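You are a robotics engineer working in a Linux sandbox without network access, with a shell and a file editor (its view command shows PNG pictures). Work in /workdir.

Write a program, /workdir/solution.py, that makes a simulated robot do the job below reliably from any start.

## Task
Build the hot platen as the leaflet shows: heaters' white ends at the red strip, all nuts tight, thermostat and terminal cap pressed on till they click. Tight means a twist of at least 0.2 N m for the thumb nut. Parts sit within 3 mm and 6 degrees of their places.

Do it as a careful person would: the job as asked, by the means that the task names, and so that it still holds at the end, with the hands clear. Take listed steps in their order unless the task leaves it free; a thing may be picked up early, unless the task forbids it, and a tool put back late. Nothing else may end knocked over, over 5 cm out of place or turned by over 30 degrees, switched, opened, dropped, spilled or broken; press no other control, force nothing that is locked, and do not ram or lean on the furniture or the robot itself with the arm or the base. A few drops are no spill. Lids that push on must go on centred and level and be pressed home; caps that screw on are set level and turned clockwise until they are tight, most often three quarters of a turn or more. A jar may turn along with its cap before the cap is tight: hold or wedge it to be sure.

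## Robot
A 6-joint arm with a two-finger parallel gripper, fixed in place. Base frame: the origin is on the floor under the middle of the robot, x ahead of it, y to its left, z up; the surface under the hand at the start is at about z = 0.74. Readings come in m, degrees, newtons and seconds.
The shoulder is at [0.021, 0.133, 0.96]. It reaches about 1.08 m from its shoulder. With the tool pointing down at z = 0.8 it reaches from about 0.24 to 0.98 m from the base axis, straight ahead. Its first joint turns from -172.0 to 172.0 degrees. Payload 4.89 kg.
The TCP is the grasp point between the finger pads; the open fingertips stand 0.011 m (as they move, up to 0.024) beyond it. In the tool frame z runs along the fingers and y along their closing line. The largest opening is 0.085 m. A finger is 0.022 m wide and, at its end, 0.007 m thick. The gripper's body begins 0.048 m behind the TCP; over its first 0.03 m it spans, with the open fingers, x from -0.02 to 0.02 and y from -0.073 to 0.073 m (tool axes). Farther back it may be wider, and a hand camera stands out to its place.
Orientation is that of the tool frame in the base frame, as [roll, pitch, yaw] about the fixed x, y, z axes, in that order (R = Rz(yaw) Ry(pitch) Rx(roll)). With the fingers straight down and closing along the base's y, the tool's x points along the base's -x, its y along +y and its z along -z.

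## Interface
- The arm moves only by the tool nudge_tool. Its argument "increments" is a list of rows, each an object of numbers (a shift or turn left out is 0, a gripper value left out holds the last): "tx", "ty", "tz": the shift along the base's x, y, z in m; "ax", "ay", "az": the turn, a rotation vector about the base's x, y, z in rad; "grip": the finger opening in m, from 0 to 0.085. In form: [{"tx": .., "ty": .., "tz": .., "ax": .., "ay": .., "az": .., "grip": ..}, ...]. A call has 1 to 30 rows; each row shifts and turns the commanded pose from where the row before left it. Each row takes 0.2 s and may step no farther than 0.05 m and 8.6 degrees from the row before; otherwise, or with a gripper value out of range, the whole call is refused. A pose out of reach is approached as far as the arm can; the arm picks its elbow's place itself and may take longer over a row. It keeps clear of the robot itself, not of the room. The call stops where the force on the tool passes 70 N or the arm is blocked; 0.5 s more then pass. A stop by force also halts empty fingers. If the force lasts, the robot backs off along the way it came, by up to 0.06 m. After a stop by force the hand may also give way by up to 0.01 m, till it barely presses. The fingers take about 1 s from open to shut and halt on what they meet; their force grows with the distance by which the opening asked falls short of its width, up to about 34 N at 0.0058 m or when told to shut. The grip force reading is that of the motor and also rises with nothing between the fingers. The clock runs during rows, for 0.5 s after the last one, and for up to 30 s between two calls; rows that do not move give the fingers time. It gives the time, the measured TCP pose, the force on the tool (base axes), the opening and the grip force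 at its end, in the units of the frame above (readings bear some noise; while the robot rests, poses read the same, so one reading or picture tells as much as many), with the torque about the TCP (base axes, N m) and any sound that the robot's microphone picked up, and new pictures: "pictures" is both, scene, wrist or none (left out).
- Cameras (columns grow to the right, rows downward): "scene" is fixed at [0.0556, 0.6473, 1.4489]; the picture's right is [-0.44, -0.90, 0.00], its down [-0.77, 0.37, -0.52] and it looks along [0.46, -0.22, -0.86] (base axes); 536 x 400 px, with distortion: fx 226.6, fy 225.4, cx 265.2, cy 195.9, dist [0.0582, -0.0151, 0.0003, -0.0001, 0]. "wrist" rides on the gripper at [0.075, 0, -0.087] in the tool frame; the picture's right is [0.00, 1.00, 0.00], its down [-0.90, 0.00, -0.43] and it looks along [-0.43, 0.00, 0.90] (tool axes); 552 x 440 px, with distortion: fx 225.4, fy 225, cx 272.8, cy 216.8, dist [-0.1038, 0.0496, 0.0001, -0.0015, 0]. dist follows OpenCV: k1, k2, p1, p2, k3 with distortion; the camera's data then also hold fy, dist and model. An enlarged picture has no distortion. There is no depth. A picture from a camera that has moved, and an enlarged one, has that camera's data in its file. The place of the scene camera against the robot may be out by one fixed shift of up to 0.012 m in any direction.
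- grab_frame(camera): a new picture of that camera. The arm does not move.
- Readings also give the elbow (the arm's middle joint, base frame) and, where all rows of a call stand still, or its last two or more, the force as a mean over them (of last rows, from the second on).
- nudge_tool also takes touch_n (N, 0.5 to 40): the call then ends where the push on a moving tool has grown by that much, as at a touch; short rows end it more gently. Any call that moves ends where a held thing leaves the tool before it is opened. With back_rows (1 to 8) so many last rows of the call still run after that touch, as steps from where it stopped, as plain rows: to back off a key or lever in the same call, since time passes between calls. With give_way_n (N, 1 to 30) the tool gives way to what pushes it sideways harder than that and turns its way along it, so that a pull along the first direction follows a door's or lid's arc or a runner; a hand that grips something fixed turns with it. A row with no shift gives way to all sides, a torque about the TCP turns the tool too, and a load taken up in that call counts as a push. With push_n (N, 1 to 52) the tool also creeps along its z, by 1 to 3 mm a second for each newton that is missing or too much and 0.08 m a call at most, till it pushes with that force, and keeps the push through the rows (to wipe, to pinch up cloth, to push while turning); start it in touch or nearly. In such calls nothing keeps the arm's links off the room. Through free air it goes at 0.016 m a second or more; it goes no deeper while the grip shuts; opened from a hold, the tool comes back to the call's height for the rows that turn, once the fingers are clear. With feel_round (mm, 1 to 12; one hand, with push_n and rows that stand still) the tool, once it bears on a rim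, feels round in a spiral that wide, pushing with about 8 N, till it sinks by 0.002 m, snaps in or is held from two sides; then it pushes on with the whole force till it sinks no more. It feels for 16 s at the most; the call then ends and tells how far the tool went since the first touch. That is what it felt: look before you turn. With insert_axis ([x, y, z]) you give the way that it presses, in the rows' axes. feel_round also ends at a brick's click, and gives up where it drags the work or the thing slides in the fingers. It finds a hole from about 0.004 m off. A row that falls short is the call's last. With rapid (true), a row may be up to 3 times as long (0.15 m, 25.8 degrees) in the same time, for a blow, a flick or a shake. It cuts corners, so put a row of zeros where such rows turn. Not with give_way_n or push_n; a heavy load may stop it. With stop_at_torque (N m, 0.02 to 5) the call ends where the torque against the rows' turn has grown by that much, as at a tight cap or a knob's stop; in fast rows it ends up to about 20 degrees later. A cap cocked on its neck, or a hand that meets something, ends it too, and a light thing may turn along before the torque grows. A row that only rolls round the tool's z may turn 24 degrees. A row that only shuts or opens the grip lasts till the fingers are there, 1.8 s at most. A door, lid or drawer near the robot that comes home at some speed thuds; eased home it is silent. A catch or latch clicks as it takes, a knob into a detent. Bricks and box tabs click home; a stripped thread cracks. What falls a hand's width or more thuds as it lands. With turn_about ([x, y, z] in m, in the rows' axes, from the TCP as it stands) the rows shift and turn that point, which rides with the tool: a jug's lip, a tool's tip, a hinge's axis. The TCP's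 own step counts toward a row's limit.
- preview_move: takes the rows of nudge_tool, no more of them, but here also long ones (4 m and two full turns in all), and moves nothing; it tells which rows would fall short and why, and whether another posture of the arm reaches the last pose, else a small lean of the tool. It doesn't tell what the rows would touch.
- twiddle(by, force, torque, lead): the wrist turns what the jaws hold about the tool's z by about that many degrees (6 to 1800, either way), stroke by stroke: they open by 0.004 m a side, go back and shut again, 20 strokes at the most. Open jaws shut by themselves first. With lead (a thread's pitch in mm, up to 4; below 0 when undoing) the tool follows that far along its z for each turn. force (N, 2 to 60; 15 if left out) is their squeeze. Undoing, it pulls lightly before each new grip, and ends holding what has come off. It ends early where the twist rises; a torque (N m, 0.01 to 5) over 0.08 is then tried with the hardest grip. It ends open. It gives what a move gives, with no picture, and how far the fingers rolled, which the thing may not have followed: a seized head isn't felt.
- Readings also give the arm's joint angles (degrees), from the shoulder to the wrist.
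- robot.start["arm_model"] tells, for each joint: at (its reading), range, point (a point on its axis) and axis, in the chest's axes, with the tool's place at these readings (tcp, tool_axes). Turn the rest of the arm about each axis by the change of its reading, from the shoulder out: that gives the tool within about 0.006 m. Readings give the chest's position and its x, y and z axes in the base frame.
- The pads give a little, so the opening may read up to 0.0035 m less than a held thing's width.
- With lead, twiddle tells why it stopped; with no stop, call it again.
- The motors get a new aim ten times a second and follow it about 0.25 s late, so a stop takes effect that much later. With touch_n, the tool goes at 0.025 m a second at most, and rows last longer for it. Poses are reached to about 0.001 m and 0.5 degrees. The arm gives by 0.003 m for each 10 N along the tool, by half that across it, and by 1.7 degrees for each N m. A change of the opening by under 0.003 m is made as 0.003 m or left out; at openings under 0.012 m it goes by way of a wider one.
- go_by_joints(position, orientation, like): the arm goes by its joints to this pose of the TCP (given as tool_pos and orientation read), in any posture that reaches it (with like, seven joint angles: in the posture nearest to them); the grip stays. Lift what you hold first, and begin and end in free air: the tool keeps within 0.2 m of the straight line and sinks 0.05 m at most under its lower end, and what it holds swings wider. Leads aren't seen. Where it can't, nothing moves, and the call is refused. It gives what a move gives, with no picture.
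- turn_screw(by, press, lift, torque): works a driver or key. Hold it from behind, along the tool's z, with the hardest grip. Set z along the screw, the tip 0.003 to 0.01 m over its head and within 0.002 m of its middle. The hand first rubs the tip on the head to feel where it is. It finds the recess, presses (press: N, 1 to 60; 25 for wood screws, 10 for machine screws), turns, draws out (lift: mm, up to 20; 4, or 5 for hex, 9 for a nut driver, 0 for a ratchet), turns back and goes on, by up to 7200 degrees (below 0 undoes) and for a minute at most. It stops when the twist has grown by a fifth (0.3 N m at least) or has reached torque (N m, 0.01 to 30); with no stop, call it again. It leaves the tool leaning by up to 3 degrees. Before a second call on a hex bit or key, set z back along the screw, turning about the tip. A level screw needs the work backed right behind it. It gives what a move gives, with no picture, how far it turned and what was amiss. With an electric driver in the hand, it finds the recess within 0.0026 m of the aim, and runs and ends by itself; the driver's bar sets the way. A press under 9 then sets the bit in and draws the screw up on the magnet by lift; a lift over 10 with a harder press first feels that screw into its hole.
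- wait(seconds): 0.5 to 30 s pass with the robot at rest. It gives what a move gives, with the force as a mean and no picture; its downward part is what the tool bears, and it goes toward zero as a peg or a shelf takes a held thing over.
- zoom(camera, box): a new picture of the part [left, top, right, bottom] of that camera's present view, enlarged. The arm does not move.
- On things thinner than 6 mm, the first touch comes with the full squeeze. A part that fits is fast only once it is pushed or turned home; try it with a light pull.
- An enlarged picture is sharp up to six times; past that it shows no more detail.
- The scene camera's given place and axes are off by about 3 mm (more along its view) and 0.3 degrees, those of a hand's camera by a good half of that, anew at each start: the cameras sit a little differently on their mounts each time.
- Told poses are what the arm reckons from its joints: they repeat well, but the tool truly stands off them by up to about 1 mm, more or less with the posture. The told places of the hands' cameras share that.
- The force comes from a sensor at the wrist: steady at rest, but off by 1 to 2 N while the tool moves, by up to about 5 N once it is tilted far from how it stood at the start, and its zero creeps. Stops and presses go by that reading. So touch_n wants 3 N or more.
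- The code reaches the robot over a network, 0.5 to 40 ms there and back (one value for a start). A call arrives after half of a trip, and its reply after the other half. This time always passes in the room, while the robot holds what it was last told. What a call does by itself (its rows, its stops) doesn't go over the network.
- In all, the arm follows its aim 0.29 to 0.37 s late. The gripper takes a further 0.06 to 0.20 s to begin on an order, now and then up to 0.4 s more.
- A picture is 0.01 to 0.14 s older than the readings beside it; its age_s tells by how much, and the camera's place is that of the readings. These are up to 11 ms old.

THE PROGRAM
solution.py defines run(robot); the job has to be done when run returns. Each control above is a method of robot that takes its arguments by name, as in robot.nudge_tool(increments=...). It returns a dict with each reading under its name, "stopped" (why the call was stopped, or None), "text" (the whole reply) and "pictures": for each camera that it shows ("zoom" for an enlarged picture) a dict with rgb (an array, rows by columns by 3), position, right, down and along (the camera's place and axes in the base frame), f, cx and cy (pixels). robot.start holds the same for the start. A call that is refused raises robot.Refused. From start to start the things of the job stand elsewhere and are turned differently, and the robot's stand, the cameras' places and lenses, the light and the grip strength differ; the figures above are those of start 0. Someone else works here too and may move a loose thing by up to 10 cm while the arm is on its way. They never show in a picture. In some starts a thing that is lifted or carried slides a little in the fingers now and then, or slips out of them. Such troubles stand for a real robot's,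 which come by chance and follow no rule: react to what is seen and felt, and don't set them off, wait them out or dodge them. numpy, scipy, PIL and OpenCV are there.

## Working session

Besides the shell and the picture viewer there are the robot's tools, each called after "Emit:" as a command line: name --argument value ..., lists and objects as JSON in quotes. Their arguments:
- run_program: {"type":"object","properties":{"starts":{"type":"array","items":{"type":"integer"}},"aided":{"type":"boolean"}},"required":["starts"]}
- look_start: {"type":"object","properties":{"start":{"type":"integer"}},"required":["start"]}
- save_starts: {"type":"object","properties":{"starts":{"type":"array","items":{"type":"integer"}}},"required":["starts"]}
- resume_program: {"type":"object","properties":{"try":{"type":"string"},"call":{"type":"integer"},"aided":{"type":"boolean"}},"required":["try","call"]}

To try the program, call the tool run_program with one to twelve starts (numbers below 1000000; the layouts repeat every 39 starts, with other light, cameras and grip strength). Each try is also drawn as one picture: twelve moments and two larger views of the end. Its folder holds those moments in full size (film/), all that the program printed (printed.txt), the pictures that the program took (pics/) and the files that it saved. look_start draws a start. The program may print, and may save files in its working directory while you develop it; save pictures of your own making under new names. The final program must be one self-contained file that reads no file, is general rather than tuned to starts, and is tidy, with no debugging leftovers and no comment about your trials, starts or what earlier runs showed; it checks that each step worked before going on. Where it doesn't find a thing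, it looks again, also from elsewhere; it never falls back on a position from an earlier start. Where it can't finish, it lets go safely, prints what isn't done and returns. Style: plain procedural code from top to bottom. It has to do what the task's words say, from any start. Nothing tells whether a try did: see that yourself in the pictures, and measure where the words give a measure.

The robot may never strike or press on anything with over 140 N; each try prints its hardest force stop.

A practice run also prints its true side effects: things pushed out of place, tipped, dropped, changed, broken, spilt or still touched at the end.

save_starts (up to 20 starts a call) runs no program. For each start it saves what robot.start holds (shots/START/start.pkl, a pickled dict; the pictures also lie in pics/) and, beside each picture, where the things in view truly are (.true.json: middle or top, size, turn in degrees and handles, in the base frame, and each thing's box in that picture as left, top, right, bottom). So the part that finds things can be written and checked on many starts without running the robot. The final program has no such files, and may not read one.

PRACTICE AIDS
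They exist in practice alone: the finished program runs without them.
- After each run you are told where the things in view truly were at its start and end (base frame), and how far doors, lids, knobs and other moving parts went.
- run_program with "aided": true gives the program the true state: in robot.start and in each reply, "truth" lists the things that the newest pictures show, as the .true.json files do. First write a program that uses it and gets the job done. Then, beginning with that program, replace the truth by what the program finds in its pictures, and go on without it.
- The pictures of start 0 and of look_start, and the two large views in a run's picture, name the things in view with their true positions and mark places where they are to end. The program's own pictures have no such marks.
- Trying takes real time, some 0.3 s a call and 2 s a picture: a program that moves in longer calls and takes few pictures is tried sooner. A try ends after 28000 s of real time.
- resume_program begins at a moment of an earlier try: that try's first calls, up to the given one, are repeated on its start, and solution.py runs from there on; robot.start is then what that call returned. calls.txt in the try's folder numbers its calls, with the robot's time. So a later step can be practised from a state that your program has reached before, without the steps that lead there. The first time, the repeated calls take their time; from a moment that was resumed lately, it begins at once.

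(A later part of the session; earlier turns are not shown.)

```bash
cd /workdir && ls && cat src/a_head.py src/b_shapes.py
```

```text
ba0.py
exp1.py
exp2.py
exp_head.py
geo.py
lib0.py
meas.py
meas2.py
mont.py
mount1.npy
off.py
pics
runs
shots
solution.py
src
start0
"""Builds the hot platen: heaters, thermostat, sensor, bars, blocks, spacers, cover, nuts, cap."""
import cv2
import numpy as np
from scipy import ndimage
from scipy.spatial.transform import Rotation

MM = 0.001
TABLE = 0.74
UP = np.array([0.0, 0.0, 1.0])
STATE = {}


# ---------------------------------------------------------------- poses (4 x 4 matrices)

def pose(position=(0, 0, 0), turn=None):
    matrix = np.eye(4)
    matrix[:3, 3] = position
    if turn is not None:
        matrix[:3, :3] = turn
    return matrix


def spin(axis, degrees):
    return Rotation.from_euler(axis, degrees, degrees=True).as_matrix()


def twist(six):
    """The pose of a shift (first three) and a rotation vector (last three)."""
    return pose(six[:3], cv2.Rodrigues(np.array(six[3:6], float))[0])


def inverse(matrix):
    return pose(-matrix[:3, :3].T @ matrix[:3, 3], matrix[:3, :3].T)


def carry(matrix, points):
    return np.asarray(points, float) @ matrix[:3, :3].T + matrix[:3, 3]


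def shifted(matrix, shift):
    return pose(matrix[:3, 3] + shift, matrix[:3, :3])


def heading(vector):
    return np.degrees(np.arctan2(vector[1], vector[0]))


def wrap(degrees):
    return (degrees + 180) % 360 - 180


def angle_between(a, b):
    return np.degrees(np.arccos(np.clip(np.dot(a, b) / np.linalg.norm(a) / np.linalg.norm(b), -1, 1)))


def apart(a, b):
    """The level distance between two poses."""
    return np.linalg.norm(a[:2, 3] - b[:2, 3])


# ---------------------------------------------------------------- shapes of the parts (given in mm)

def ring(radius, z, x=0, y=0):
    turn = np.linspace(0, 2 * np.pi, 48, endpoint=False)
    return np.stack([x + radius * np.cos(turn), y + radius * np.sin(turn), np.full(48, z)], 1) * MM


def barrel(radius, low, high, fillet=0, x=0, y=0):
    """An upright cylinder whose top edge is rounded."""
    top = [ring(radius - fillet * (1 - np.cos(a)), high - fillet * (1 - np.sin(a)), x, y)
           for a in np.linspace(0, np.pi / 2, 4 if fillet else 1)]
    return np.vstack([ring(radius, low, x, y)] + top)


def cuboid(xs, ys, zs):
    return np.array([(x, y, z) for x in xs for y in ys for z in zs], float) * MM


def shape(points, colour, **more):
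    """A convex outline; colour weighs red, green and blue so that the inside is higher than the outside."""
    return dict(points=points, colour=colour, **more)


BRIGHT, DARK = (0.7, 0.3, 0), (-0.5, -0.5, 0)
RED, WARM, GREEN, PALE_GREEN, TEAL = (1, -0.5, -0.5), (1, 0, -1), (-0.5, 1, -0.5), (0, 1, -1), (-1, 0.5, 0.5)


def finger_reach(opening):
    """How far the fingertips stand beyond the TCP."""
    return np.interp(opening, [0, 0.016, 0.03, 0.04, 0.05, 0.07, 0.085], [24.2, 24.4, 24, 22.9, 21.3, 16.5, 11.1]) * MM


def hand_pieces(opening):
    """Convex pieces that cover the fingers, their links and the gripper's body, in the tool frame."""
    half, tip = opening / 2 / MM, finger_reach(opening) / MM
    pieces = [cuboid((-20, 20), (-45, 45), (-75, -47))]
    for side in (np.array([1, 1, 1]), np.array([1, -1, 1])):
        pieces.append(cuboid((-11, 11), (half + 0.3, half + 7.5), (tip - 38, tip)) * side)
        pieces.append(np.vstack([cuboid((-8, 8), (half + 5, half + 12), (tip - 3,)),
                                 cuboid((-8, 8), (half + 5, half + 17), (tip - 15, tip - 40))]) * side)
        pieces.append(np.vstack([cuboid((-19, 19), (half + 2, half + 19), (tip - 32,)),
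                                 cuboid((-19, 19), (min(half + 2, 8), half + 40), (-47,))]) * side)
    return pieces


def rod(radius, start, end):
    """A cylinder along x."""
    return barrel(radius, start, end) @ spin("y", 90).T


def holed_slab(half_width, top, colour):
    return [shape(cuboid((-80.8, 80.8), (-half_width, half_width), (top,)), colour)] + [
        shape(ring(3.9, top, x=x), tuple(-c for c in colour)) for x in (-72, 72)]


STUDS = [(-72, 52), (72, -52), (72, 52), (-72, -52)]
STUD_TOP = 78
SLOTS = (-46.8, -17.6, 17.6, 46.8)
SOCKET, POST, TERMINAL = (0, -20), (0, 20), (0, 55)

# A part's origin is the middle of its foot, with z up. The base's y points to the red strip, the cover's y to its
# terminal. A heater's origin is its middle, and its x points to the white end.
SHAPES = {
    "base": [shape(cuboid((-84.5, 84.5), (-74.7, 74.7), (16,)), BRIGHT),
             shape(cuboid((-57.6, 57.6), (68.8, 73.8), (16, 23)), RED),
             shape(barrel(7.4, 16, 28, y=-20), WARM), shape(ring(3.3, 28, y=-20), DARK)]
    + [shape(barrel(3, 29, STUD_TOP, 0.7, x, y), None, only=lambda p: p[:, 2] > 0.032) for x, y in STUDS],
    "heater": [shape(rod(6.2, -64.7, 64.7), None), shape(rod(6.2, 49, 64.7), BRIGHT)],
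    "thermostat": [shape(barrel(8, 7, 18.2, 1.8), RED)],
    "sensor": [shape(barrel(6.5, 11, 29, 1.6), GREEN)],
    "bar": holed_slab(8.9, 10, WARM),
    "block": holed_slab(18.9, 12, PALE_GREEN),
    "spacer": [shape(ring(8, 14), BRIGHT), shape(ring(3.5, 14), DARK), shape(barrel(8, 0, 14), WARM)],
    "cover": [shape(cuboid((-89.8, 89.8), (-79.9, 79.9), (27,)), BRIGHT), shape(barrel(16.8, 27, 55, 1.9), TEAL),
              shape(barrel(6.7, 32, 40, 0.8, *TERMINAL), WARM)] + [shape(ring(3.9, 27, x, y), DARK) for x, y in STUDS],
    "nut": [shape(barrel(12.7, 5, 15), WARM), shape(ring(3.3, 15), DARK)],
    "cap": [shape(barrel(11.9, 0, 18, 2.7), DARK)],
}
WIDTH = {"heater": 0.0123, "thermostat": 0.0158, "sensor": 0.0128, "bar": 0.018, "block": 0.038, "spacer": 0.0158,
         "cover": 0.034, "nut": 0.025, "cap": 0.0236}


def points_of(kind):
    return np.vstack([s["points"] for s in SHAPES[kind]])
```

```bash
cd /workdir && cat src/c_fit.py src/d_view.py src/f_arm.py
```

```text
# ---------------------------------------------------------------- pictures and model fits

def camera_pose(view):
    return view["told"] @ twist(STATE["mount_error"])


def project(view, points, camera=None):
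    local = carry(inverse(camera_pose(view) if camera is None else camera), points)
    return view["centre"] + view["f"] * local[..., :2] / np.maximum(local[..., 2:], 0.005)


def on_level(view, pixels, height):
    """Where the rays through these pixels meet the level plane at that height."""
    camera = camera_pose(view)
    flat = (np.asarray(pixels, float) - view["centre"]) / view["f"]
    rays = np.concatenate([flat, np.ones(flat.shape[:-1] + (1,))], -1) @ camera[:3, :3].T
    return camera[:3, 3] + rays * (height - camera[2, 3]) / np.minimum(rays[..., 2:], -0.05)


def pixels_per_metre(view, point):
    return view["f"] / max(carry(inverse(camera_pose(view)), point)[2], 0.02)


def sample(image, pixels):
    grid = np.asarray(pixels, np.float32).reshape(len(pixels), -1, 2)
    values = cv2.remap(image, grid, None, cv2.INTER_LINEAR, borderMode=cv2.BORDER_REPLICATE)
    return values.reshape(np.shape(pixels)[:-1] + image.shape[2:])


def in_sight(view, pixels):
    """Which pixels lie in the picture and are not behind the hand."""
    height, width = view["clear"].shape
    u, v = np.round(pixels[..., 0]).astype(int), np.round(pixels[..., 1]).astype(int)
    inside = (u >= 1) & (u < width - 1) & (v >= 1) & (v < height - 1)
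    return inside & view["clear"][np.clip(v, 0, height - 1), np.clip(u, 0, width - 1)]


def outline(view, place, points):
    """Evenly spread model points on the outline of a convex shape, with the outward normals in the picture."""
    flat = project(view, carry(place, points))
    order = cv2.convexHull(flat.astype(np.float32), returnPoints=False)[:, 0]
    order = np.append(order, order[0])
    steps = np.diff(flat[order], axis=0)
    lengths = np.maximum(np.linalg.norm(steps, axis=1), 1e-6)
    run = np.append(0, np.cumsum(lengths))
    count = int(np.clip(run[-1] / 3, 12, 120))
    at = (np.arange(count) + 0.5) * run[-1] / count
    side = np.searchsorted(run, at) - 1
    share = ((at - run[side]) / lengths[side])[:, None]
    found = points[order[side]] * (1 - share) + points[order[side + 1]] * share
    normals = steps[side][:, ::-1] * [1, -1] / lengths[side, None]
    return found, normals


def find_edges(view, place, shape, reach):
    """Looks across a shape's outline, reach metres either way, for the edge that the shape should make."""
    points, normals = outline(view, place, shape["points"])
    pixels = project(view, carry(place, points))
    seen = in_sight(view, pixels)
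    if "only" in shape:
        seen &= shape["only"](points)
    points, normals, pixels = points[seen], normals[seen], pixels[seen]
    if not len(points):
        return None
    scale = pixels_per_metre(view, carry(place, points.mean(0)))
    half = max(reach * scale, 2.0)
    step = max(half / 8, 0.5)
    offsets = np.arange(-np.ceil(half / step) - 3, np.ceil(half / step) + 4) * step
    across = pixels[:, None] + offsets[None, :, None] * normals[:, None]
    along = normals[:, None, ::-1] * [1, -1]
    profile = sum(sample(view["image"], across + k * along) for k in (-1, 0, 1)) / 3
    slope = ndimage.gaussian_filter1d(profile, 1.2, axis=1, order=1, mode="nearest") * max(3.0, 3.0 / step)
    if shape["colour"] is None:
        strength = np.linalg.norm(slope, axis=2)
    else:
        strength = -slope @ np.array(shape["colour"], float)
    strength[~in_sight(view, across)] = 0
    peak = (strength[:, 1:-1] >= strength[:, :-2]) & (strength[:, 1:-1] > strength[:, 2:])
    merit = np.where(peak, np.sqrt(np.maximum(strength[:, 1:-1], 0)), 0) * np.exp(-0.5 * (offsets[1:-1] / half) ** 2)
    best = np.argmax(merit, axis=1) + 1
    rows = np.arange(len(best))
    left, mid, right = strength[rows, best - 1], strength[rows, best], strength[rows, best + 1]
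    fine = np.clip(0.5 * (left - right) / np.minimum(left - 2 * mid + right, -1e-6), -1, 1)
    targets = pixels + (offsets[best] + fine * step)[:, None] * normals
    weights = np.where(merit[rows, best - 1] > 0, np.clip((mid - 3) / 10, 0, 1), 0)
    return {"view": view, "points": points, "normals": normals, "targets": targets, "weights": weights, "scale": scale}


def edge_errors(edges, place, mount_error):
    """How far each found edge lies from the model's, in pixels."""
    cameras = {id(e["view"]): e["view"]["told"] @ twist(mount_error) for e in edges}
    return np.concatenate([
        np.sum((project(e["view"], carry(place, e["points"]), cameras[id(e["view"])]) - e["targets"]) * e["normals"], 1)
        for e in edges])


def fit(views, shapes, guess, freedom, reaches=(3, 1.5, 0.7, 0.5), calibrate=False):
    """Moves a model from a guessed pose onto the edges in the pictures.

    freedom gives the likely error of the guess in the model's axes (three shifts in mm, three turns in degrees),
    reaches the width of each round's search in mm. With calibrate, the camera's mount is fitted too.
    Returns the pose and the share of the outlines that the pictures bear out.
    """
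    spread = np.maximum(np.r_[np.array(freedom[:3]) * MM, np.radians(freedom[3:])], 1e-7)
    state = np.zeros(6)
    if calibrate:
        spread = np.r_[spread, [3 * MM] * 3, np.radians([0.3] * 3)]
        state = np.r_[state, STATE["mount_error"]]
    score = 0.0
    for reach in reaches:
        place = guess @ twist(state)
        edges = [find_edges(view, place, shape, reach * MM) for view in views for shape in shapes]
        edges = [e for e in edges if e]
        if not edges:
            return guess, 0.0
        weights = np.concatenate([e["weights"] for e in edges])
        scales = np.concatenate([np.full(len(e["weights"]), e["scale"]) for e in edges])
        slack = np.maximum(0.35 * reach * MM * scales, 0.6)

        def errors_at(x):
            return edge_errors(edges, guess @ twist(x), x[6:] if calibrate else STATE["mount_error"])

        errors = errors_at(state)
        slopes = np.stack([(errors_at(state + 1e-5 * unit) - errors) / 1e-5 for unit in np.eye(len(state))], 1)
        for _ in range(4):
            trust = weights / (1 + (errors / slack) ** 2) ** 2 / (2 * slack) ** 2
            normal = slopes.T @ (slopes * trust[:, None]) + np.diag(spread ** -2)
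            state = state - np.linalg.solve(normal, slopes.T @ (trust * errors) + state / spread ** 2)
            errors = errors_at(state)
        if calibrate:
            STATE["mount_error"] = state[6:].copy()
        score = np.sum(weights * (np.abs(errors) < np.maximum(0.4 * MM * scales, 0.9))) / max(len(weights), 30)
    return guess @ twist(state), score


def told_pose(picture):
    axes = np.stack([picture["right"], picture["down"], picture["along"]], 1)
    return pose(picture["position"], Rotation.from_matrix(axes).as_matrix())


def make_view(picture, opening):
    """A picture with its camera's data, the hand masked out and the colours evened by those of the table."""
    view = {"told": told_pose(picture), "f": picture["f"], "centre": np.array([picture["cx"], picture["cy"]])}
    view["tool"] = view["told"] @ inverse(STATE["mount"])
    hand = np.zeros(picture["rgb"].shape[:2], np.uint8)
    for piece in hand_pieces(opening):
        cv2.fillConvexPoly(hand, cv2.convexHull(project(view, carry(view["tool"], piece)).astype(np.int32)), 1)
    view["clear"] = hand == 0
    view["image"] = picture["rgb"].astype(np.float32)
    return view


# ---------------------------------------------------------------- the arm and the hand's camera

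def take_in(reply):
    """Keeps the readings of a reply."""
    STATE["tool"] = pose(reply["tool_pos"], spin("xyz", reply["orientation"]))
    STATE["opening"] = reply["gripper_width"]
    STATE["reply"] = reply
    return reply


def call(name, **arguments):
    """Runs a control that leaves the commanded pose unknown."""
    reply = take_in(getattr(STATE["robot"], name)(**arguments))
    STATE["aim"] = STATE["tool"]
    return reply


def posture(tool):
    """For a tool pose: the first joint's angle, the last joint's, and how much farther the arm could stretch."""
    down = tool[:3, 2]
    wrist = tool[:3, 3] - 0.242 * down - STATE["shoulder"]
    first = heading(wrist) - np.degrees(np.arcsin(min(0.1333 / np.linalg.norm(wrist[:2]), 1)))
    plane = spin("z", first)
    outward = np.cross(down, plane[:, 1])
    outward /= np.linalg.norm(outward)
    last = np.degrees(np.arctan2(np.cross(tool[:3, 0], outward) @ down, -outward @ tool[:3, 0]))
    return first, last, 0.817 - np.linalg.norm(((wrist - 0.0997 * outward) @ plane)[[0, 2]])


def within_reach(tool):
    _, last, spare = posture(tool)
    return abs(last) < 160 and spare > 0.008


def route(start, end):
    """The goals that lead to end without winding the last joint past its stop."""
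    (first_a, last_a, _), (first_b, last_b, _) = posture(start), posture(end)
    if abs(last_b - last_a) < 120:
        return [end]
    return [pose((start[:3, 3] + end[:3, 3]) / 2, tool_turn((first_a + first_b - last_a - last_b) / 2)), end]


def rows_between(start, end, step):
    shift = end[:3, 3] - start[:3, 3]
    turn = Rotation.from_matrix(end[:3, :3] @ start[:3, :3].T).as_rotvec()
    count = max(1, int(np.ceil(max(np.linalg.norm(shift) / step, np.degrees(np.linalg.norm(turn)) / 8.4))))
    return [dict(zip(("tx", "ty", "tz", "ax", "ay", "az"), map(float, np.r_[shift, turn] / count))) for _ in range(count)]


def move(*goals, step=0.045, grip=None, **options):
    """Goes through the goals in straight lines. Returns why it stopped early, or None."""
    rows, start = [], STATE["aim"]
    for goal in goals:
        for end in route(start, goal):
            rows += rows_between(start, end, step)
            start = end
    if grip is not None:
        rows[0]["grip"] = float(grip)
    for first in range(0, len(rows), 30):
        reply = take_in(STATE["robot"].nudge_tool(increments=rows[first:first + 30], **options))
        if reply["stopped"]:
            STATE["aim"] = STATE["tool"]
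            return reply["stopped"]
    miss = STATE["tool"][:3, 3] - goals[-1][:3, 3]
    if np.linalg.norm(miss) > 4 * MM:
        STATE["aim"] = STATE["tool"]
        return "fell short"
    turn = Rotation.from_matrix(STATE["tool"][:3, :3] @ goals[-1][:3, :3].T).as_rotvec()
    STATE["aim"] = pose(goals[-1][:3, 3] + 0.3 * miss, twist(np.r_[0, 0, 0, 0.3 * turn])[:3, :3] @ goals[-1][:3, :3])
    return None


def set_grip(opening):
    take_in(STATE["robot"].nudge_tool(increments=[{"grip": float(opening)}]))


def tool_turn(yaw, lean=0):
    """Fingers down with the camera looking towards yaw; lean tips the fingers that way."""
    return spin("z", yaw) @ spin("y", -lean) @ np.diag([-1.0, 1.0, -1.0])


def lens_pixels(points):
    """Where points show in the wrist camera's whole picture."""
    lens = STATE["lens"]
    local = carry(inverse(STATE["tool"] @ STATE["mount"]), points)
    flat = np.clip(local[:, :2] / np.maximum(local[:, 2:], 0.005), -1.5, 1.5)
    squared = np.sum(flat ** 2, 1, keepdims=True)
    bent = flat * (1 + lens["dist"][0] * squared + lens["dist"][1] * squared ** 2)
    return bent * lens["f"] + [lens["cx"], lens["cy"]]


def look(points=None, margin=0.01):
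    """A picture by the wrist camera, enlarged to these points and a margin round them."""
    size = np.array(STATE["lens"]["rgb"].shape[1::-1], float)
    low, high = np.zeros(2), size
    if points is not None:
        corners = (np.asarray(points)[:, None] + cuboid(*[(-1, 1)] * 3)[None] / MM * margin).reshape(-1, 3)
        pixels = np.clip(lens_pixels(corners), 0, size)
        span = size * np.clip(np.max(np.ptp(pixels, axis=0) / size), 1 / 6, 1)
        low = np.clip((pixels.min(0) + pixels.max(0) - span) / 2, 0, size - span)
        high = low + span
    reply = STATE["robot"].zoom(camera="wrist", box=[int(round(edge)) for edge in (*low, *high)])
    return make_view(reply["pictures"]["zoom"], STATE["opening"])
```

```bash
cd /workdir && cat exp_head.py exp2.py off.py; nproc; free -g
```

```text
def show(P): return np.round(np.r_[(P[:3,3])*1e3,Rotation.from_matrix(P[:3,:3]).as_euler('xyz',degrees=True)],2)
def begin(robot):
    STATE.update(robot=robot,mount_error=np.zeros(6),lens=robot.start['pictures']['wrist'])
    STATE['shoulder']=np.array(robot.start['chest position'])+robot.start['arm_model']['point'][0]; take_in(robot.start); STATE['aim']=STATE['tool']; STATE['mount']=inverse(STATE['tool'])@told_pose(STATE['lens'])
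def aim_camera(point,yaw,lean,dist,off=0):
    R=tool_turn(yaw,lean); T=pose((0,0,0),R); C=T@STATE['mount']; d=C[:3,:3]@np.array([0,-np.sin(np.radians(off)),np.cos(np.radians(off))])
    return pose(np.array(point)-d*dist-C[:3,3],R)
def calibrate(B):
    V=[]; c=carry(B,[0,0,.03]); b=heading(c)
    for yaw,lean in ((-90,0),(0,-20),(0,20),(90,0)):
        move(aim_camera(c,b+yaw,lean,.25,10)); V.append(look(carry(B,points_of('base')),.005))
    B,s=fit(V,SHAPES['base'],B,(5,5,1.5,.2,.2,3),(5,3,2,1,.7,.5),True); print('cal',STATE['mount_error']*1e3,show(B),s)
    return B
def over(p,z,R): return pose([p[0],p[1],TABLE+z*MM],R)
def travel(goal,grip=None,z=125):
    move(over(STATE['aim'][:3,3],z,STATE['aim'][:3,:3]),over(goal[:3,3],z,goal[:3,:3]),goal,grip=grip)
def settle(goal,pt,tol=.25,tries=6):
    for k in range(tries):
        e=(carry(goal,pt)-carry(STATE['tool'],pt))
        if np.linalg.norm(e[:2])<tol*MM: break
        a=shifted(STATE['aim'],[e[0]*.6,e[1]*.6,0]); move(shifted(a,[0,0,.003]),a)
    return k
def pick(kind,P,yaw,tip,free=(4,4,.5,0,0,0)):
    R=tool_turn(yaw); w=WIDTH[kind]
    travel(over(P[:3,3],85,R),grip=w+.014)
    P,s=fit([look(carry(P,points_of(kind)),.01)],SHAPES[kind],P,free); print(kind,show(P),s)
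    g=over(P[:3,3],finger_reach(w)/MM+tip,R); move(shifted(g,[0,0,.01]),g,step=.02); set_grip(0)
    print(posture(STATE['tool']),STATE['reply']['joint angles'])
    H0=inverse(STATE['tool'])@P
    move(shifted(g,[0,0,.03]),step=.02)
    P=STATE['tool']@H0
    Q,s=fit([look(carry(P,points_of(kind)),.004)],SHAPES[kind],P,(2,2,2,1,1,1) ); H=inverse(STATE['tool'])@Q
    print(' held',STATE['opening'],show(H0),show(H),s)
    return H
def rep(tag):
    r=STATE['reply']; print('  ',tag,r['clock'],r['force'],r['moment'],r['gripper_width'],[l for l in r['text'].split('\n') if not l.startswith(('clock','tool_pos','orient','force','moment','grip','joint','elbow','chest'))],{k:v for k,v in r.items() if 'sound' in k or 'heard' in k})
def held(kind,H,free=(2,2,2,1,1,1)):
    P=STATE['tool']@H; v=look(carry(P,points_of(kind)),.004)
    Q,s=fit([v],SHAPES[kind],v['tool']@H,free); return inverse(v['tool'])@Q,s
def pick2(kind,P,yaw,tip,free,lean=0):
    R=tool_turn(yaw,lean); w=WIDTH[kind]
    travel(over(P[:3,3],100 if kind=='cover' else 85,R),grip=w+.012,z=150)
    P,s=fit([look(carry(P,points_of(kind)),.01)],SHAPES[kind],P,free)
    g=shifted(pose(P[:3,3],R),[0,0,finger_reach(w)+tip*MM]); move(shifted(g,[0,0,.01]),g,step=.02); set_grip(0)
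    H0=inverse(STATE['tool'])@P
    move(shifted(g,[0,0,.03]),step=.02)
    H,s2=held(kind,H0); print(kind,round(s,2),show(H0),show(H),round(s2,2),STATE['opening'])
    return H
def put(kind,H,B,seat,entry,yaw,push=0,off=(0,0)):
    S=B@seat; R=tool_turn(yaw)
    def goal(B,H,h):
        S=B@seat
        if kind in('heater','bar','block','cover'): T=S@inverse(H); T=pose((0,0,0),tool_turn(heading(-T[:3,0])))
        else: T=pose((0,0,0),R)
        return pose(S[:3,3]+[off[0]*MM,off[1]*MM,h*MM]-T[:3,:3]@H[:3,3],T[:3,:3])
    g=goal(B,H,entry+20); travel(g,z=max(150,(g[2,3]-TABLE)/MM))
    H,s=held(kind,H,(1,1,1,1,1,1))
    B2=B
    if kind not in('cover','cap','nut'):
        B2,sb=fit([look(carry(B,points_of('base')),.003)],SHAPES['base'],B,(1,1,.5,0,0,.5),(1.5,1,.7,.5)); print('  local',show(inverse(B)@B2),round(sb,2),show(H),round(s,2))
    g=goal(B2,H,entry+3); move(g); n=settle(g,H[:3,3],.35,4)
    ht=lambda: (inverse(B2@seat)@STATE['tool']@H)[:3,3]*1e3
    e=ht(); st=move(shifted(STATE['aim'],[0,0,-min(entry+4,8)*MM]),step=.0015,touch_n=4)
    if not st and entry>4: st=move(shifted(STATE['aim'],[0,0,(4-entry-1)*MM]),step=.003,touch_n=6)
    print('  ',n,e.round(1),ht().round(1),bool(st)); rep('low')
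    if ht()[2]>1.5 and kind!='nut' or ht()[2]>8 or push:
        call('nudge_tool',increments=[{}]*3,push_n=push or 8,feel_round=3); print('  ',ht().round(1)); rep('feel')
    if kind=='nut':
        for k in range(3):
            call('twiddle',by=1800,force=20,torque=.3,lead=1.0); print('  ',ht().round(1),show(STATE['tool'])); rep('twiddle')
            if 'rose' in STATE['reply']['text'] or 'torque' in STATE['reply']['text'] or ht()[2]<.5: break
    set_grip(WIDTH[kind]+.006); move(shifted(STATE['aim'],[0,0,.04]),step=.02)
    v=look(carry(S,points_of(kind)),.01); Q,s=fit([v],SHAPES[kind],S,(2,2,2,1,1,1)); print('   end',show(inverse(S)@Q),round(s,2))
def run(robot):
    np.set_printoptions(suppress=True,linewidth=200)
    begin(robot); B=calibrate(pose([.6013,.4176,TABLE],spin('z',-44.4))); y0=heading(B[:3,1])
    at=lambda xy,z,yaw=0: pose(np.array([*xy,z])*MM,spin('z',yaw))
    for (xy,z,yaw,pitch),x in zip((((.526,.558),18,37,0),((.504,.587),18,37,0),((.483,.616),18,37,0),((.463,.704),10,-89,-4)),SLOTS):
        H=pick2('heater',pose([*xy,TABLE+z*MM],spin('z',yaw)@spin('y',pitch)),yaw,-4,(3,3,2,0,2,3)); put('heater',H,B,at((x,0),22.2,90),10,y0)
    H=pick2('thermostat',pose([.767,.507,TABLE]),60,8,(4,4,.5,0,0,0)); put('thermostat',H,B,at(POST,26),6,y0,push=30)
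    H=pick2('sensor',pose([.457,.433,TABLE]),135,16,(4,4,.5,0,0,0)); put('sensor',H,B,at(SOCKET,17),11,y0,off=(1.2,1))
    for kind,L,z in (('bar',(((.391,.388),-61),((.387,.52),-39)),29),('block',(((.387,.683),41),((.378,.872),-5)),39)):
        for (xy,yaw),y in zip(L,(52,-52)):
            H=pick2(kind,pose([*xy,TABLE],spin('z',yaw)),yaw,2 if kind=='bar' else 6,(4,4,.5,0,0,3)); put(kind,H,B,at((0,y),z),78-z,0)
    for xy,st,o in zip(((.726,.277),(.781,.286),(.769,.441),(.626,.646)),STUDS,(0,0,0,1.5)):
        H=pick2('spacer',pose([*xy,TABLE]),heading(xy),3,(4,4,.5,0,0,0)); put('spacer',H,B,at(st,51),27,y0,off=(o,o))
    H=pick2('cover',pose([.918,.156,TABLE],spin('z',75)),-15,33,(4,4,.5,0,0,3)); put('cover',H,B,at((0,0),41),13,0)
    for xy,st in zip(((.507,.304),(.666,.219),(.72,.37),(.788,.393)),STUDS):
        H=pick2('nut',pose([*xy,TABLE]),heading(xy)+(90 if xy[0]==.72 else 0),6,(4,4,.5,0,0,0)); put('nut',H,B,at(st,68),10,y0)
    H=pick2('cap',pose([.641,.125,TABLE]),10,5,(4,4,.5,0,0,0)); put('cap',H,B,at(TERMINAL,73),8,y0,push=30)
    move(shifted(STATE['aim'],[0,0,.05])); move(aim_camera(carry(B,[0,0,.05]),y0,30,.3,10)); look(carry(B,points_of('base')),.02)
"""offline helpers"""
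import json,glob,numpy as np,cv2
from PIL import Image
import sys
exec(''.join(open(f).read() for f in sorted(glob.glob('/workdir/src/[a-e]_*.py'))))
STATE['mount_error']=np.zeros(6)
MOUNT=pose([.075,0,-.087],np.array([[0,1,0],[-.903,0,-.4297],[-.4297,0,.903]]).T)
def mkview(c,opening=.085,balance=True):
    told=pose(c['position'],Rotation.from_matrix(np.stack([c['right'],c['down'],c['along']],1)).as_matrix())
    v=dict(told=told,f=c['f'],centre=np.array([c['cx'],c['cy']]),image=c['rgb'].astype(np.float32),rgb=c['rgb'])
    tool=told@inverse(MOUNT); m=np.zeros(c['rgb'].shape[:2],np.uint8)
    for p in hand_pieces(opening):
        cv2.fillConvexPoly(m,cv2.convexHull(project(v,carry(tool,p)).astype(np.int32)),1)
    v['clear']=m==0; v['tool']=tool
    return v
def loadview(path,opening=.085):
    c=json.load(open(path.replace('.png','.json'))); c['rgb']=np.array(Image.open(path).convert('RGB'))
    return mkview(c,opening)
def draw(view,items,k=1,mask=False):
    im=cv2.resize(np.clip(view['image'],0,255).astype(np.uint8)[:,:,::-1],None,fx=k,fy=k,interpolation=cv2.INTER_CUBIC).copy()
    if mask:
        cs,_=cv2.findContours(cv2.resize((~view['clear']).astype(np.uint8),None,fx=k,fy=k),cv2.RETR_LIST,cv2.CHAIN_APPROX_NONE); cv2.drawContours(im,cs,-1,(0,255,255),1)
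    for shapes,place in items:
        for s in shapes:
            pts,_=outline(view,place,s['points'])
            for u in project(view,carry(place,pts)):
                if np.abs(u).max()<3000: cv2.circle(im,tuple(int(x) for x in ((u+.5)*k-.5)*16),int(16*.8),(255,0,255),-1,cv2.LINE_AA,4)
    return im
def grid(ims,cols,out='/workdir/pics/m1.png',k=1):
    h=max(i.shape[0] for i in ims);w=max(i.shape[1] for i in ims)
    ims=[cv2.copyMakeBorder(i,0,h-i.shape[0],0,w-i.shape[1],cv2.BORDER_CONSTANT) for i in ims]
    while len(ims)%cols: ims.append(ims[0]*0)
    M=np.vstack([np.hstack(ims[i:i+cols]) for i in range(0,len(ims),cols)])
    if k!=1: M=cv2.resize(M,None,fx=k,fy=k,interpolation=cv2.INTER_AREA)
    cv2.imwrite(out,M)
def show(P): return np.round(np.r_[(P[:3,3]-[0,0,TABLE])*1e3,Rotation.from_matrix(P[:3,:3]).as_euler('xyz',degrees=True)],2)
2
               total        used        free      shared  buff/cache   available
Mem:               3           0           3           0           0           3
Swap:              0           0           0
```

```bash
cd /workdir && ls runs runs/013_start1 runs/013_start1/film start0 start0/pics shots/1 shots/1/pics; ls runs/013_start1/pics | wc -l; cat shots/1/pics/*scene.true.json | head -60
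```

```text
runs:
002_start1
003_start1
004_start1
005_start1
006_start1
007_start0
007_start2
007_start4
010_start1
011_start1
012_start1
013_start1

runs/013_start1:
calls.txt
film
film.png
pics
printed.txt
solution.py

runs/013_start1/film:
00_0s.png
01_25s.png
02_50s.png
03_75s.png
04_100s.png
05_145s.png
06_190s.png
07_239s.png
08_298s.png
09_375s.png
10_622s.png
11_837s.png

shots/1:
pics
start.pkl

shots/1/pics:
000_scene.json
000_scene.png
000_scene.true.json
000_wrist.json
000_wrist.png
000_wrist.true.json

start0:
pics

start0/pics:
000_scene.json
000_scene.png
000_wrist.json
000_wrist.png
202
{"time_s": 0.0, "things": [{"name": "cartridge heater", "centre": [0.463, 0.704, 0.75], "size": [0.012, 0.13, 0.012], "yaw": -179.0, "tilt": 76, "foot_top_z": [0.739, 0.762], "box": [170, 221, 209, 228]}, {"name": "cartridge heater", "centre": [0.483, 0.616, 0.758], "size": [0.012, 0.13, 0.012], "yaw": -53.0, "tilt": 0, "foot_top_z": [0.752, 0.764], "box": [204, 203, 230, 229]}, {"name": "cartridge heater", "centre": [0.504, 0.587, 0.758], "size": [0.012, 0.13, 0.012], "yaw": -53.0, "tilt": 0, "foot_top_z": [0.752, 0.764], "box": [213, 198, 238, 222]}, {"name": "cartridge heater", "centre": [0.526, 0.558, 0.758], "size": [0.012, 0.13, 0.012], "yaw": -53.0, "tilt": 0, "foot_top_z": [0.752, 0.764], "box": [221, 192, 246, 217]}, {"name": "heat sensor", "centre": [0.457, 0.433, 0.754], "size": [0.013, 0.013, 0.029], "yaw": 39.0, "tilt": 0, "foot_top_z": [0.74, 0.769]}, {"name": "copper clamp bar", "centre": [0.387, 0.52, 0.745], "size": [0.162, 0.018, 0.01], "yaw": -39.0, "tilt": 0, "foot_top_z": [0.74, 0.75], "box": [229, 220, 263, 263]}, {"name": "insulating block", "centre": [0.387, 0.683, 0.746], "size": [0.162, 0.038, 0.012], "yaw": 41.0, "tilt": 0, "foot_top_z": [0.74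, 0.752], "box": [174, 226, 217, 268]}, {"name": "copper clamp bar", "centre": [0.391, 0.388, 0.745], "size": [0.162, 0.018, 0.01], "yaw": 119.0, "tilt": 0, "foot_top_z": [0.74, 0.75], "box": [265, 221, 307, 251]}, {"name": "insulating block", "centre": [0.378, 0.872, 0.746], "size": [0.162, 0.038, 0.012], "yaw": 175.0, "tilt": 0, "foot_top_z": [0.74, 0.752], "box": [113, 230, 145, 283]}, {"name": "platen cover", "centre": [0.918, 0.156, 0.767], "size": [0.18, 0.16, 0.055], "yaw": 75.0, "tilt": 0, "foot_top_z": [0.74, 0.795], "box": [297, 112, 340, 143]}, {"name": "white spacer", "centre": [0.781, 0.286, 0.747], "size": [0.016, 0.016, 0.014], "yaw": 84.0, "tilt": 0, "foot_top_z": [0.74, 0.754]}, {"name": "white spacer", "centre": [0.769, 0.441, 0.747], "size": [0.016, 0.016, 0.014], "yaw": -165.0, "tilt": 0, "foot_top_z": [0.74, 0.754]}, {"name": "white spacer", "centre": [0.626, 0.646, 0.747], "size": [0.016, 0.016, 0.014], "yaw": -113.0, "tilt": 0, "foot_top_z": [0.74, 0.754], "box": [206, 183, 212, 189]}, {"name": "white spacer", "centre": [0.726, 0.277, 0.747], "size": [0.016, 0.016, 0.014], "yaw": 42.0, "tilt": 0, "foot_top_z": [0.74, 0.754]}, {"name": "safety thermostat", "centre": [0.767, 0.507, 0.749], "size": [0.016, 0.016, 0.018], "yaw": -173.0, "tilt": 0, "foot_top_z": [0.74, 0.758], "box": [242, 154, 246, 160]}, {"name": "terminal cap", "centre": [0.641, 0.125, 0.749], "size": [0.024, 0.024, 0.018], "yaw": 9.0, "tilt": 0, "foot_top_z": [0.74, 0.758], "box": [339, 168, 346, 176]}]}
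```

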